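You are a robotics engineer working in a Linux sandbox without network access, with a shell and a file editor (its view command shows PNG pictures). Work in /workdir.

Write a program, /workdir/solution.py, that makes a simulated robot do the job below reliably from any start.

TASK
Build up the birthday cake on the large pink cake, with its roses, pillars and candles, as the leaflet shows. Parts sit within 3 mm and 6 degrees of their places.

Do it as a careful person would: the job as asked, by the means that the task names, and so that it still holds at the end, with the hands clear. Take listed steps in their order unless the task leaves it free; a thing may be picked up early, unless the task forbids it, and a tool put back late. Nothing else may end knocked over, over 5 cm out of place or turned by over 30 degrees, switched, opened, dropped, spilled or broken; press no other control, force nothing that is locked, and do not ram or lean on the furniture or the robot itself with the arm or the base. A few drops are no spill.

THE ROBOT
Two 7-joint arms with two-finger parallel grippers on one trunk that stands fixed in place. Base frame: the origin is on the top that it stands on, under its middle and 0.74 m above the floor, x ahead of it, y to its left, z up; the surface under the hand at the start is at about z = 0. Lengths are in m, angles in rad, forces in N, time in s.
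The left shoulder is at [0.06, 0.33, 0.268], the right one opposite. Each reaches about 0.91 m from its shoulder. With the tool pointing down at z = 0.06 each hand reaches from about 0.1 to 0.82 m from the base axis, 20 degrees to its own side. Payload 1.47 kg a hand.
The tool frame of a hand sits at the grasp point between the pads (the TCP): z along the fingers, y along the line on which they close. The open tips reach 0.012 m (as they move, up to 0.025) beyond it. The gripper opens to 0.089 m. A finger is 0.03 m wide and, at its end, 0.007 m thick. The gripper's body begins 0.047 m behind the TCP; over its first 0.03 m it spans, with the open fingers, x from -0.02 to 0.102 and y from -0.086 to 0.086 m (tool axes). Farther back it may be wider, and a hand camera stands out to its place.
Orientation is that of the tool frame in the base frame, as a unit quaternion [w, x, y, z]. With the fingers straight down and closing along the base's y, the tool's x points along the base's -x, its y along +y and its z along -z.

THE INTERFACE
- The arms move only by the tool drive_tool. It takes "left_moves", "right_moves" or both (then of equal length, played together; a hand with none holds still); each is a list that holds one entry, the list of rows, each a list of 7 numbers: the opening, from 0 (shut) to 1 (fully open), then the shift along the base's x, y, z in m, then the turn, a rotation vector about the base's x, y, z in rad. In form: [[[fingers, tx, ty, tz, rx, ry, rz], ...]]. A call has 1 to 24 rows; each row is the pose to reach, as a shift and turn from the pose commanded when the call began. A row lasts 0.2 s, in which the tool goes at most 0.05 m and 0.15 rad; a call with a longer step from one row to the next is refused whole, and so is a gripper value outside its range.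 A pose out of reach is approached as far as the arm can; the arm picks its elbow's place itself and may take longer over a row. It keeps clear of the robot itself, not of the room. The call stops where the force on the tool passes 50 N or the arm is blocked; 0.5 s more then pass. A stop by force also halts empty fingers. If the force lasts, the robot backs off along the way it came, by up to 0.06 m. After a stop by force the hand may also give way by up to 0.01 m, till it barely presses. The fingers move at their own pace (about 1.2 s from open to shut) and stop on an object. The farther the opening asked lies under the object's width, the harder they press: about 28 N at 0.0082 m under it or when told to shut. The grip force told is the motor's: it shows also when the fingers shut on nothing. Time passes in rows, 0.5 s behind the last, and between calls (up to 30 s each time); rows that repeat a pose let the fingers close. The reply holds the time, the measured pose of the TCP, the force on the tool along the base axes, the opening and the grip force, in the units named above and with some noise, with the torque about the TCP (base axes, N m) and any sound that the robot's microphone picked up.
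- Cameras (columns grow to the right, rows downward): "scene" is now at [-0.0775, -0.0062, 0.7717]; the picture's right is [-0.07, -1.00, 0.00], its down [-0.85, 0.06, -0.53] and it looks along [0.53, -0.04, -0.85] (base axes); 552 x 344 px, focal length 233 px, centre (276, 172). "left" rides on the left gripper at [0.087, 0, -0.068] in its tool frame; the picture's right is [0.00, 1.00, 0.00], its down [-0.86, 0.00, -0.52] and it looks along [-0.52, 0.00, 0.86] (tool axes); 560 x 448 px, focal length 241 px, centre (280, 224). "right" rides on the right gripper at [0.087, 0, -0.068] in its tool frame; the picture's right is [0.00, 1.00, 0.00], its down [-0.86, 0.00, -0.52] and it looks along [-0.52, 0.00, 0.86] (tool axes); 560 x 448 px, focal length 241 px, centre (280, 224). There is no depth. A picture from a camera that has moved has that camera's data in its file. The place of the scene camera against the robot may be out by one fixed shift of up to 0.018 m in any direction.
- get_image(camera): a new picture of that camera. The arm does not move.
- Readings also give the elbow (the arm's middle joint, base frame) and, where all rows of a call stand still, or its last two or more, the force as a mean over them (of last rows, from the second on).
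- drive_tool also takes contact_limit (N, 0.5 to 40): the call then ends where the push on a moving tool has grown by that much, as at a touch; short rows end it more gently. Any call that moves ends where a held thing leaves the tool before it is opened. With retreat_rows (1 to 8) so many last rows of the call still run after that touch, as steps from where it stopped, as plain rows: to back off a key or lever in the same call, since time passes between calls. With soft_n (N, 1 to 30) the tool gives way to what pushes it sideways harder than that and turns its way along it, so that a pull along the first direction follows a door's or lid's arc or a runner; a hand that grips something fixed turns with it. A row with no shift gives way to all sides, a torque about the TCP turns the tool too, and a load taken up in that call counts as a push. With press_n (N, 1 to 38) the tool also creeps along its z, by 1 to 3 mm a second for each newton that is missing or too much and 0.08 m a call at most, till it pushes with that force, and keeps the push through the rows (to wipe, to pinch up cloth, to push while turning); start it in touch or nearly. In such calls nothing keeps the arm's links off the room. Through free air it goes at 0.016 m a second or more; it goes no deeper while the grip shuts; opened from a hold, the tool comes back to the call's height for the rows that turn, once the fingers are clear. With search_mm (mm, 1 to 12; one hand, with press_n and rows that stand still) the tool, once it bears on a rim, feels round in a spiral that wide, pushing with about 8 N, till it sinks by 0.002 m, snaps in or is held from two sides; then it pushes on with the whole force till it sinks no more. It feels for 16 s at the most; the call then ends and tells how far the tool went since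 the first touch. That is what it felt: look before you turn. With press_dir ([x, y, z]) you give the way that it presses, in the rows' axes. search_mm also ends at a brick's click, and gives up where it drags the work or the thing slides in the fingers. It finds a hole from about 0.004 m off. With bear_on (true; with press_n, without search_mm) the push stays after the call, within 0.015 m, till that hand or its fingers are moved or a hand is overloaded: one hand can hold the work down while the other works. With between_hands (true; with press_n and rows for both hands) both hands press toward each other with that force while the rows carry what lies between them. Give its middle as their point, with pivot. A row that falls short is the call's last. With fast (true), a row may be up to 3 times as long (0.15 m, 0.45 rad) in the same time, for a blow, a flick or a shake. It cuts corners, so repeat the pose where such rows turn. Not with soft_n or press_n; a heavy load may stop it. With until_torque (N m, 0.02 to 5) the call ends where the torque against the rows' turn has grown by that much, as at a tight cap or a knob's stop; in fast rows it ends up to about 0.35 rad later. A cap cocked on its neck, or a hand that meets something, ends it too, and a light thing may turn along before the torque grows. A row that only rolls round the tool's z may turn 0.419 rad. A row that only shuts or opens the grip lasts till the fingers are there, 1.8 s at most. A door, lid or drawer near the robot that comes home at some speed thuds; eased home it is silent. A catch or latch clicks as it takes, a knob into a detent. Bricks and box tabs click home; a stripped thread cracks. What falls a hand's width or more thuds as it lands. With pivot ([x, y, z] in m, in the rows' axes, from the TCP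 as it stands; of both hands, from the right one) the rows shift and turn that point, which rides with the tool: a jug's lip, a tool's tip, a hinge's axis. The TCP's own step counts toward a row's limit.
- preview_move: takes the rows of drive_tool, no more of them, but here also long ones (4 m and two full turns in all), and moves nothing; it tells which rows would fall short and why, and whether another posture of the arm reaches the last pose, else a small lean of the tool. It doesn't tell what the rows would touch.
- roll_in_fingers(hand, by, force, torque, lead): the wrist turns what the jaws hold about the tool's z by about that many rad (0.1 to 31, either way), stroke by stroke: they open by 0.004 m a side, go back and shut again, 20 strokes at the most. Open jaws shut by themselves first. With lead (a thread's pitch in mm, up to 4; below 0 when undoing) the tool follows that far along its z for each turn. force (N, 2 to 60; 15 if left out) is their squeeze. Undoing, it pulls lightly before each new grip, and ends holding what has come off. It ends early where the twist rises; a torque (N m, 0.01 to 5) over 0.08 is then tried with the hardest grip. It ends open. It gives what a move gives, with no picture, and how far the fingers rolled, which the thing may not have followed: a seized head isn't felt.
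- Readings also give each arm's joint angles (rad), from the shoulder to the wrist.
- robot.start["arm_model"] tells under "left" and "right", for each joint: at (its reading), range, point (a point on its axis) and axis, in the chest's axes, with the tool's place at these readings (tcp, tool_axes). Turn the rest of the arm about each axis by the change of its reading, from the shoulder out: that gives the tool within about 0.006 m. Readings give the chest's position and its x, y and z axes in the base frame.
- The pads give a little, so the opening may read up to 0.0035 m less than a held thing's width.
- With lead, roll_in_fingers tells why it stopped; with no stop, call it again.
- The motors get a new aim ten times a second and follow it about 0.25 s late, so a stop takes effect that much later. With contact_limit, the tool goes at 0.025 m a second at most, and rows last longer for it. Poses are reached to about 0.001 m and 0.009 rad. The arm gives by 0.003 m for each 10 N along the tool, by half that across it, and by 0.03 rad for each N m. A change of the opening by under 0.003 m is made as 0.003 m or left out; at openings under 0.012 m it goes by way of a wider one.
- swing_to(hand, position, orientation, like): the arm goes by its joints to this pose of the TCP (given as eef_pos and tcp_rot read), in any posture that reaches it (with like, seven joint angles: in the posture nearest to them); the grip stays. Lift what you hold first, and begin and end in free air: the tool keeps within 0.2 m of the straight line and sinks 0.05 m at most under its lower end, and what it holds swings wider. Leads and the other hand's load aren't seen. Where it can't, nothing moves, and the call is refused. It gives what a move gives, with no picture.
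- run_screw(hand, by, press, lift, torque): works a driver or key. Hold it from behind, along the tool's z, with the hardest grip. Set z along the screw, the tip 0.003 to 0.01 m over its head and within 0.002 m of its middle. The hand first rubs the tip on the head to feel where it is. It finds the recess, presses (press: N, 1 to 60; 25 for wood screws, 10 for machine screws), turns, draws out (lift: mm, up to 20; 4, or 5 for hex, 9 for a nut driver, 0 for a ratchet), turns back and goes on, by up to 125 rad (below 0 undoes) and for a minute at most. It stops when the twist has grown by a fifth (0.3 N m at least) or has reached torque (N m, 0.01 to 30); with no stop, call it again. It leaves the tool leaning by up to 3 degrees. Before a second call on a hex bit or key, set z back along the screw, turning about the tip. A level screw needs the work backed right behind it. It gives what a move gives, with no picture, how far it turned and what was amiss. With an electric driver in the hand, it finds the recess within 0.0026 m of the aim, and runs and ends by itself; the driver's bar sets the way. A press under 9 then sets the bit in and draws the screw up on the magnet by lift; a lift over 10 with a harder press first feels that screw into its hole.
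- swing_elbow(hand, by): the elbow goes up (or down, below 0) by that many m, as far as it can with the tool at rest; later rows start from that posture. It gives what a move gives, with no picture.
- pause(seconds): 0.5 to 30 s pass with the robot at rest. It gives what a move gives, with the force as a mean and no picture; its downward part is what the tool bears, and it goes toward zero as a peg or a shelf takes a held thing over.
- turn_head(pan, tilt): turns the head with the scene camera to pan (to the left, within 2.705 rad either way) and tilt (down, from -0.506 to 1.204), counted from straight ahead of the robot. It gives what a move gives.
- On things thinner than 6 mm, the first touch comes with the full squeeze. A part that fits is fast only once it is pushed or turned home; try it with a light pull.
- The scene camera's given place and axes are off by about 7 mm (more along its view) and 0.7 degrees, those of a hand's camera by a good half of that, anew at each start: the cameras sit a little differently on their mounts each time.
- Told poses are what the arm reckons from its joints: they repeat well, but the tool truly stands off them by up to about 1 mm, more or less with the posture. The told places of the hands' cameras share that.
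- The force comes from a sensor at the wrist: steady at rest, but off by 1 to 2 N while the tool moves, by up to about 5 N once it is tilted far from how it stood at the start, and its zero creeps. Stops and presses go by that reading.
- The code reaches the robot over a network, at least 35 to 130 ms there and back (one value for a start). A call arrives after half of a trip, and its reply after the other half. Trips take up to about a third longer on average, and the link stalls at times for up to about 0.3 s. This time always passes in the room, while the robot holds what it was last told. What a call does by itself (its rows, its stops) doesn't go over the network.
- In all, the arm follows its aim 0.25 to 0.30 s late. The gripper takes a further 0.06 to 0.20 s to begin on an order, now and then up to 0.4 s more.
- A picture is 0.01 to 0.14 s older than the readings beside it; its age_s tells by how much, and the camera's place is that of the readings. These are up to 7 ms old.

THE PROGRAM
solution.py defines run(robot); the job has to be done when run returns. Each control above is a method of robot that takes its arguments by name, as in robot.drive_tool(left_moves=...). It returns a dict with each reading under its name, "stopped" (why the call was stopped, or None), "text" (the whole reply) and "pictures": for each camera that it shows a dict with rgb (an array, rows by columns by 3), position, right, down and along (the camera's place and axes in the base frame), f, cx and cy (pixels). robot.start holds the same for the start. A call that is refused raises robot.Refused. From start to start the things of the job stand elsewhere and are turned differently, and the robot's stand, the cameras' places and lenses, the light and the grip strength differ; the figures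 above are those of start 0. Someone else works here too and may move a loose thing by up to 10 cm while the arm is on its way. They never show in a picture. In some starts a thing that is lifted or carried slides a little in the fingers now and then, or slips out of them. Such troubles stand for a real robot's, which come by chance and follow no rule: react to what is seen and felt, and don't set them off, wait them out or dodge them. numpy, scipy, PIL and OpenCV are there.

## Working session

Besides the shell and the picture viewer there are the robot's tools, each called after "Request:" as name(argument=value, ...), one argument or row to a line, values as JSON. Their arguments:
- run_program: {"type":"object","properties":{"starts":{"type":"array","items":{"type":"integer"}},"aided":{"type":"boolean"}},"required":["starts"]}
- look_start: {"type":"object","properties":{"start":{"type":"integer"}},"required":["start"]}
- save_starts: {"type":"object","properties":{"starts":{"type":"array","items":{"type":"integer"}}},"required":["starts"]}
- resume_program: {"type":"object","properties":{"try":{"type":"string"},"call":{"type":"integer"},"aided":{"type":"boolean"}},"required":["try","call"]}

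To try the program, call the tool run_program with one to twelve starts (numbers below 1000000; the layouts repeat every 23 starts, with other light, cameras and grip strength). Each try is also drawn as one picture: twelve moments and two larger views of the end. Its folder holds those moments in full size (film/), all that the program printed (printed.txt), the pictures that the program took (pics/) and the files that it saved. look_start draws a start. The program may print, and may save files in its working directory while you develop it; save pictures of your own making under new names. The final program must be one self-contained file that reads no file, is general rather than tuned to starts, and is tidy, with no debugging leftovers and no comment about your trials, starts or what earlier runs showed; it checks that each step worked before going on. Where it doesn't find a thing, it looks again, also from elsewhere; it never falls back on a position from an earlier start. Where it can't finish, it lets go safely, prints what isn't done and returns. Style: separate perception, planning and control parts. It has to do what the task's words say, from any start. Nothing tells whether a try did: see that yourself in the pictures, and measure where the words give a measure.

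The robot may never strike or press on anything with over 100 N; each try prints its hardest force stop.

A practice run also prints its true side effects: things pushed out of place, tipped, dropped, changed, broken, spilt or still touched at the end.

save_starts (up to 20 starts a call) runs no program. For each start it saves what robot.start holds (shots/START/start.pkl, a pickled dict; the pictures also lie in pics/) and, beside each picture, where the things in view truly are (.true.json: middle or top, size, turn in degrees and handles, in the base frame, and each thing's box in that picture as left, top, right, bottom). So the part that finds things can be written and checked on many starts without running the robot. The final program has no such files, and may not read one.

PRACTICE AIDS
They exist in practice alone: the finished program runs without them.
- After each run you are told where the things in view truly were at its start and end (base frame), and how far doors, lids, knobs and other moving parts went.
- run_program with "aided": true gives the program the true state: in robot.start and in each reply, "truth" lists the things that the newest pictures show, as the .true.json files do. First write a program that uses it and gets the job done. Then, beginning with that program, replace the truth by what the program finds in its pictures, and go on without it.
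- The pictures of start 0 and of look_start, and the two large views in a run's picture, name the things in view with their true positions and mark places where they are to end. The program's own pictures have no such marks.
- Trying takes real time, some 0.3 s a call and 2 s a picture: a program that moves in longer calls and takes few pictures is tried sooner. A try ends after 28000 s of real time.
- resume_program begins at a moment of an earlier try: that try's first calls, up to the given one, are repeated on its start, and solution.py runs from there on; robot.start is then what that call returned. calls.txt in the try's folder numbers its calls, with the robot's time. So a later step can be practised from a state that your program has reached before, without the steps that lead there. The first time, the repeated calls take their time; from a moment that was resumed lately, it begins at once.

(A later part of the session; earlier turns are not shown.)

```bash
cd /workdir; cat src/g_parts.py src/h_marks.py
```

```text
# ======================================================================================
# Perception: the loose parts
# ======================================================================================

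SURE_FIT = 0.4
LOOK_ALIKE = {'yellow': 'gold', 'gold': 'yellow'}


class Outline:
    """Points on a shape's silhouette and on its face, for each angle between its axis and the eye.

    They are given in the shape's frame, turned so that the eye lies toward +x.
    """

    STEP, EDGE_POINTS, FACE_POINTS = np.radians(5), 48, 16

    def __init__(self, shape):
        self.palette = sorted(set(shape.colours))
        corners = np.vstack([[0, 0], np.c_[shape.depths, shape.radii], [shape.length, 0]])
        along = np.r_[0, np.cumsum(norm(np.diff(corners, axis=0)))]
        self.grain = along[-1] / 170
        marks = np.arange(0, along[-1], self.grain)
        depths, radii = (np.interp(marks, along, column) for column in corners.T)
        rings = radii[:, None, None] * circle(96) + depths[:, None, None] * UP
        rows = np.clip(np.searchsorted(along, marks) - 2, 0, len(shape.colours) - 1)
        colours = np.repeat([self.palette.index(shape.colours[row]) for row in rows], rings.shape[1])
        tables = [self.trace(rings, colours, tilt) for tilt in np.arange(0, np.pi + 0.01, self.STEP)]
        self.points, self.normals, self.colours, sizes = (np.array(table) for table in zip(*tables))
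        self.weights = np.repeat(sizes / sizes.mean(0), [self.EDGE_POINTS, self.FACE_POINTS], 1) / self.points.shape[1]

    def trace(self, rings, colours, tilt):
        axes, points = about(1, tilt), rings.reshape(-1, 3)
        flat = (rings @ axes)[..., :2] / self.grain * 2
        flat += 4 - flat.min((0, 1))
        front = np.full((flat.max((0, 1))[::-1] + 5).astype(int), -1, np.int32)
        for i in np.arange(len(rings) - 1)[::1 if tilt < np.pi / 2 else -1]:
            hull = cv2.convexHull(np.round(flat[i:i + 2].reshape(-1, 2)).astype(np.int32))
            cv2.fillConvexPoly(front, hull, int(i))
        mask = (front >= 0).astype(np.uint8)
        rim = max(cv2.findContours(mask, cv2.RETR_EXTERNAL, cv2.CHAIN_APPROX_NONE)[0], key=len)[:, 0]
        picks = np.linspace(0, len(rim), self.EDGE_POINTS, endpoint=False).astype(int)
        tangents = unit(rim[(picks + 4) % len(rim)] - rim[picks - 4])
        inside = np.argwhere(cv2.erode(mask, np.ones((5, 5))))[:, ::-1]
        spots = np.vstack([rim[picks], inside[np.linspace(0, len(inside) - 1, self.FACE_POINTS + 2).astype(int)[1:-1]]])
        ring = front[spots[:, 1], spots[:, 0]]
        nearest = ring * rings.shape[1] + norm(flat[ring] - spots[:, None]).argmin(1)
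        places = np.c_[(spots - flat[0, 0]) * self.grain / 2, points[nearest] @ axes[:, 2]] @ axes.T
        normals = np.c_[-tangents[:, 1], tangents[:, 0], np.zeros(len(picks))] @ axes.T
        return places, normals, colours[nearest], (cv2.arcLength(rim, True), mask.sum())

    def evidence(self, view, tops, axes, spread, by_cake=False):
        """For each pose: the mean support (-1 to 1) that its points get from the view, and the share seen.

        By a cake, white takes on the cake's colour: there faint edges count, and none that lack the part's colour.
        Blue stands out little from the grey mat, so its edges may be fainter too.
        """
        toward = view.eye - tops
        sides = np.round(angle_between(toward, axes) / self.STEP).astype(int)
        turned = np.swapaxes(axes_along(axes, toward), 1, 2)
        points = tops[:, None] + self.points[sides] @ turned
        pixel = (spread * norm(toward) / view.focal)[:, None, None]
        edge, face = np.split(points, [self.EDGE_POINTS], 1)
        outward, depth = self.normals[sides] @ turned, np.clip(1.5 * MM, pixel, 2.2 * pixel)
        places = np.hstack([edge - outward * pixel, edge + outward * pixel, edge - outward * depth, face])
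        inner, outer, body = np.split(sample(view.tints, view.project(places)), [self.EDGE_POINTS, 2 * self.EDGE_POINTS], 1)
        palette = [{'white': 'pale' if by_cake else 'ivory', 'gold': 'shiny'}.get(colour, colour) for colour in self.palette]
        own = np.choose(self.colours[sides], [likeness(colour, body) for colour in palette])
        half, anyhow, bar = (0.15, 0.8, 0.7) if by_cake else (0.2, 1.0, 0.5) if 'blue' in palette else (0.35, 1.1, 0.45)
        edges = contrast(inner, outer, half) * (anyhow + (2 - anyhow) * own[:, :self.EDGE_POINTS]) - bar
        seen = view.sees(points) * self.weights[sides]
        return (np.hstack([edges, own[:, self.EDGE_POINTS:] - 0.6]) * seen).sum(1), seen.sum(1)


outline_of = functools.cache(Outline)


def sphere(count):
    """Directions spread evenly all round."""
    steps = np.arange(count) + 0.5
    return direction(steps * np.pi * (3 - 5 ** 0.5), np.arcsin(1 - 2 * steps / count))


class Fitter:
    """Fits a shape to several views. With platforms it has to rest on them or on the table; without, it is by a cake."""

    def __init__(self, shape, views, random, platforms=None):
        self.shape, self.views, self.random, self.platforms = shape, views, random, platforms

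    def unrest(self, tops, axes):
        """How far each pose floats or sinks in, from 0 to 1; an upright part may stand in a hole."""
        if self.platforms is None or self.shape is PLATE:
            return 0
        rings = tops[:, None] + axes[:, None] * self.shape.depths[:, None]
        lowest = rings[..., 2] - self.shape.radii * norm(axes[:, :2])[:, None]
        floating = (lowest - level_under(rings, self.platforms)).min(1)
        sunk = (level_under(rings, self.platforms[:1]) - lowest).max(1)
        for solid in self.platforms[1:]:
            inside = (0.5 * self.shape.radii - solid.distance(rings)).max(1)
            sunk = np.maximum(sunk, inside * ramp(axes[:, 2], -0.998, -0.99))
        miss = np.maximum(np.maximum(floating, sunk) - 0.5 * MM, 0)
        return miss / (miss + 4 * MM)

    def support(self, tops, axes, spread=1.0):
        """How well the views bear out each pose, and how much of it they show; both summed over the views."""
        total, seen = np.sum([outline_of(self.shape).evidence(view, tops, axes, spread, self.platforms is None)
                              for view in self.views], 0)
        return total - 0.3 * len(self.views) * self.unrest(tops, axes), seen

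    def refine(self, pose, shift, turn, stiffness=0.0, spread=1.0, rounds=12):
        """The best pose near the given one, its support, and its fit (about 0.5 for a true part, 0 for none).

        `shift` and `turn` tell how far off the pose may be, and `stiffness` how much it is to be trusted.
        """
        scale = np.r_[np.full(3, shift), np.broadcast_to(turn, 2)]

        def unpack(values):
            axes = unit(pose[:3, 2] + (values * scale)[..., 3:] @ pose[:3, :2].T)
            return pose[:3, 3] + (values * scale)[..., :3] + (pose[:3, 2] - axes) * self.shape.middle, axes

        def score(values):
            return self.support(*unpack(values), spread)[0] - stiffness * np.log1p(norm(values) ** 2)

        top, axis = unpack(search(score, np.zeros(5), np.ones(5), self.random, rounds)[0])
        total, seen = self.support(top[None], axis[None], spread)
        return frame(axes_along(axis, pose[:3, 0]), top), total[0], total[0] / (seen[0] + 0.25 * len(self.views) ** 0.5)

    def any_way(self, spot):
        """The pose of a part whose middle lies near the spot, and its fit. Poses of easy rest are favoured."""
        shape, axes = self.shape, np.vstack([-UP, UP, sphere(260)])
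        axes = axes[axes[:, 2] < {PLATE: -0.8, CANDLE: 0.3}.get(shape, 2)]
        depths = shape.middle + shape.length * (np.linspace(-0.3, 0.3, 5) if shape.length > 0.05 else np.zeros(1))
        tops = spot - axes * depths[:, None, None]
        scores = self.support(tops.reshape(-1, 3), np.tile(axes, (len(depths), 1)), 2.0)[0].reshape(tops.shape[:2])
        poses, scores = frame(axes_along(axes), tops[scores.argmax(0), range(len(axes))]), scores.max(0)
        rough = []
        while len(rough) < 4 and np.isfinite(scores.max()):
            best = scores.argmax()
            scores[angle_between(axes, axes[best]) < 0.9] = -np.inf
            rough.append(self.refine(poses[best], 3 * MM, 0.2, spread=1.4, rounds=6))
        free = self.refine(max(rough, key=lambda entry: entry[1])[0], 1.5 * MM, 0.12)
        if abs(free[0][2, 2]) < 0.6:
            free = max(free, self.refine(shape.reversed(free[0]), 2 * MM, 0.1), key=lambda entry: entry[1])
        found = [(1.0, free)]
        for pose in poses[np.abs(axes[:, 2]) == 1]:
            found.append((1.15 if pose[2, 2] < 0 else 1.03, self.refine(pose, 3 * MM, 0, rounds=9)))
        if abs(free[0][2, 2]) < 0.6:
            flat = frame(axes_along(free[0][:3, 2] * [1, 1, 0], UP), free[0][:3, 3] + UP * free[0][2, 2] * shape.middle)
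            found.append((1.1, self.refine(flat, 2 * MM, (0, 0.1), rounds=9)))
        pose, _, fit = max(found, key=lambda entry: entry[0] * entry[1][1])[1]
        return pose, fit


def nearest_views(views, spot, count=8):
    return sorted((view for view in views if view.sees(spot, 15 * MM)), key=lambda view: norm(view.eye - spot))[:count]


def coloured_spots(views, colour, cells, size, count):
    """The cells (x, y, z, 3) at which most views show a blob of the colour, best first."""
    votes = pooled(views, [likeness(colour, view.tints) for view in views], cells, 1.0)
    step = norm(cells[1, 0, 0] - cells[0, 0, 0])
    votes = ndimage.gaussian_filter(votes, size / step / 2, mode='constant')
    peaks = np.argwhere((votes == ndimage.maximum_filter(votes, 1 + 2 * int(size / step + 0.5))) & (votes > 0.12))
    peaks = peaks[np.argsort(-votes[tuple(peaks.T)])[:count]]
    return cells[tuple(peaks.T)]


def find_parts(shape, views, cells, world, count, random, hunches=()):
    """Parts of a shape that the world does not hold yet, as (fit, thing), best first.

    About `count` are expected; `hunches` are spots to try besides those that the colour points to.
    """
    colour, size = shape.colours[0], min(shape.radius, 25 * MM)
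    alike = [solid for item in world.items for solid in item.solids_of(colour, LOOK_ALIKE.get(colour, colour))]
    plain_views = [view.past(world.solids()) for view in views]
    views = [view.blind_to(alike) for view in plain_views]
    spots, found = coloured_spots(views, colour, cells, size, 2 * count + 3), []
    for spot, usable in [(spot, views) for spot in spots] + [(spot, plain_views) for spot in hunches]:
        near = nearest_views(usable, spot)
        if len(near) >= 2 and not (count and any(fit > SURE_FIT and thing.distance(spot) < 0 for fit, thing in found)):
            pose, fit = Fitter(shape, near, random, world.platforms(spot, 0.08)).any_way(spot)
            found.append((fit, Thing(shape, pose)))
    kept = []
    for fit, thing in sorted(found, key=lambda entry: -entry[0]):
        if min(item.distance(thing.middle) for item in world.items + [other for _, other in kept]) > 3 * MM:
            kept.append((fit, thing))
    return kept


# ======================================================================================
# Perception: a part over its seat
# ======================================================================================

class Landmarks:
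    """The free holes of a cake and the parts on it; those near the focus count most."""

    def __init__(self, cake, holes, parts, focus):
        self.centres, self.bores = cake.holes()[holes], cake.shape.bores[holes]
        self.top, self.parts, self.focus = cake.top, parts, focus

    def weight(self, point):
        return 1 / (1 + (norm(point - self.focus) / 0.045) ** 2)

    def evidence(self, view, motions):
        """How well the view bears out each motion (n, 4, 4) of the cake, and how much of the marks it shows."""
        total, shown = np.zeros(len(motions)), 0.0
        width = max(0.6 * MM, 0.9 * norm(view.eye - self.focus) / view.focal)
        for centre, bore in zip(self.centres, self.bores):
            rings = centre + np.array([bore - width, bore + width])[:, None, None] * circle(24)
            seen = view.sees(transform(motions, rings[1])) * self.weight(centre) / 24
            inner, outer = (sample(view.tints, view.project(transform(motions, ring)))[..., 0] for ring in rings)
            total += (np.sqrt(np.clip(1 - np.exp(inner - outer), 0, 0.6)) * seen).sum(1) - 0.15 * seen.sum(1)
            shown += seen.sum(1).mean()
        for part in self.parts:
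            poses, weight = motions @ part.pose, 0.4 * self.weight(part.middle)
            support, seen = outline_of(part.shape).evidence(view, poses[:, :3, 3], poses[:, :3, 2], 1.0)
            total, shown = total + weight * support, shown + weight * seen.mean()
        return total, shown

    def offset(self, view, span=5 * MM):
        """How far, across the line of sight, the marks show from where they should; the fit; and how much shows."""
        across, shift = axes_along(self.focus - view.eye)[:, :2], np.zeros(3)
        for half in (span, 1.2 * MM):
            shifts = shift + grid(*[np.linspace(-half, half, 13)] * 2) @ across.T
            total, shown = self.evidence(view, frame(origin=shifts))
            weights = np.maximum(total - total.max() + 0.08 * abs(total.max()), 0) + 1e-12
            shift = shifts[total.argmax()] if half == span else weights @ shifts / weights.sum()
        return shift, total.max() / (shown + 0.1), shown

    def motion(self, views, span, turn, rise, random):
        """The motion of the cake, by about that shift, turn and rise at most, that the views bear out best; and the fit."""
        def motions(values):
            return frame(about(2, values[..., 3]), self.top + values[..., :3]) @ frame(origin=-self.top)

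        def score(values):
            return sum(self.evidence(view, motions(values))[0] for view in views)

        steps = np.array([2.5 * MM, 2.5 * MM, 3 * MM, 3 * MM / norm(self.centres - self.top).max(initial=0.075)])
        counts = np.floor(np.array([span, span, rise, turn]) / steps)
        tries = grid(*(np.arange(-count, count + 1) for count in counts)) * steps
        best = tries[np.concatenate([score(some) for some in np.array_split(tries, 1 + len(tries) // 2000)]).argmax()]
        values, total = search(score, best, steps * [0.5, 0.5, 0.5 if rise else 1e-4, 0.5], random, 7, 60)
        return motions(values), total / (0.1 + sum(self.evidence(view, motions(values[None]))[1] for view in views))


def common_shift(views, offsets, focus):
    """The level shift of a cake that best explains the offsets seen in the views."""
    across = np.vstack([axes_along(focus - view.eye)[:, :2].T for view in views])
    seen = np.sum(across * np.repeat(offsets, 2, 0), 1)
    return np.r_[np.linalg.solve(across[:, :2].T @ across[:, :2] + 0.05 * np.eye(2), across[:, :2].T @ seen), 0]


def fit_held(shape, views, pose, tool, random, trust):
    """The pose of a part in a hand. It is taken to have slid only if that fits better by `trust`.

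    A pillar, whose ends look much alike, is also tried the other way round.
    """
    fitter, across = Fitter(shape, views, random), tool[:3, 1]
    pad = transform(tool, UP[None] * (finger_reach(0.02) - 8 * MM))[0]
    pad = pose[:3, 3] + pose[:3, 2] * np.clip((pad - pose[:3, 3]) @ pose[:3, 2], 0, shape.length)
    tight, loose = np.array([[0.8 * MM, 0.5 * MM, 0.8 * MM, 0.02, 0.012], [5.5 * MM, 0.7 * MM, 5.5 * MM, 0.27, 0.02]])

    def unpack(values):
        turns = rotation(values[:, 3:] @ [across, np.cross(across, pose[:3, 2])])
        return pad + turns @ (pose[:3, 3] - pad) + values[:, :3] @ tool[:3, :3].T, turns @ pose[:3, 2]

    def score(values, scale, spread=1.0):
        return fitter.support(*unpack(values), spread)[0] - 0.01 * norm(values / scale) ** 2

    shifts = np.arange(-5, 6) * 2 * MM
    slides = grid(shifts, [0], shifts, np.radians(np.arange(-40, 41, 4)), [0])
    kept = search(functools.partial(score, scale=tight), np.zeros(5), tight, random, 8)
    slid = search(functools.partial(score, scale=loose), slides[score(slides, loose, 1.6).argmax()], 1.4 * tight, random, 10)
    tops, axes = unpack((slid if slid[1] > kept[1] + trust else kept)[0][None])
    found = frame(axes_along(axes[0], pose[:3, 0]), tops[0])
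    if shape is PILLAR:
        other, support, _ = fitter.refine(shape.reversed(found), 1.5 * MM, 0.02, 0.02)
        if support > max(slid[1], kept[1]) + 0.1:
            return other
    return found


def height_over_seat(views, seat):
    """How far a part that stands in a seat is from home, and the fit."""
    heights = np.arange(-3 * MM, seat.shape.entry, 0.25 * MM)
    tops = seat.pose[:3, 3] + np.outer(heights, UP)
    total, seen = Fitter(seat.shape, views, None).support(tops, np.tile(-UP, (len(tops), 1)))
    fits = ndimage.gaussian_filter1d(total / (seen + 0.25), 1.5)
    return heights[fits.argmax()], fits.max()


def turn_to_feet(views, plate):
    """The pose of a held plate, turned about its axis so that its feet lie where they show from the side; and the fit."""
    turns, total, seen = np.radians(np.arange(-45, 45, 0.5)), 0, 0.5
    feet = transform(plate @ frame(about(2, turns)), FEET).reshape(-1, 3)
    for view in views:
        shifts = grid(np.arange(-6, 7) * 0.7 * MM, np.arange(-6, 7) * MM) @ axes_along(plate[:3, 3] - view.eye, plate[:3, 2])[:, [1, 0]].T
        body = outline_of(PLATE).evidence(view, plate[:3, 3] + shifts, np.tile(plate[:3, 2], (len(shifts), 1)), 1.0)[0]
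        likely = np.argsort(-body)[:12]
        found = np.array([outline_of(FOOT).evidence(view, feet + shift, np.tile(plate[:3, 2], (len(feet), 1)), 1.0, True)
                          for shift in shifts[likely]]).reshape(len(likely), 2, -1, 4).sum(3)
        total, seen = total + (found[:, 0] + body[likely, None] - body.max()).max(0), seen + found[:, 1].mean()
    fits = ndimage.gaussian_filter1d(total / seen, 1.5, mode='wrap')
    return plate @ frame(about(2, turns[fits.argmax()])), fits.max() - np.median(fits)
```

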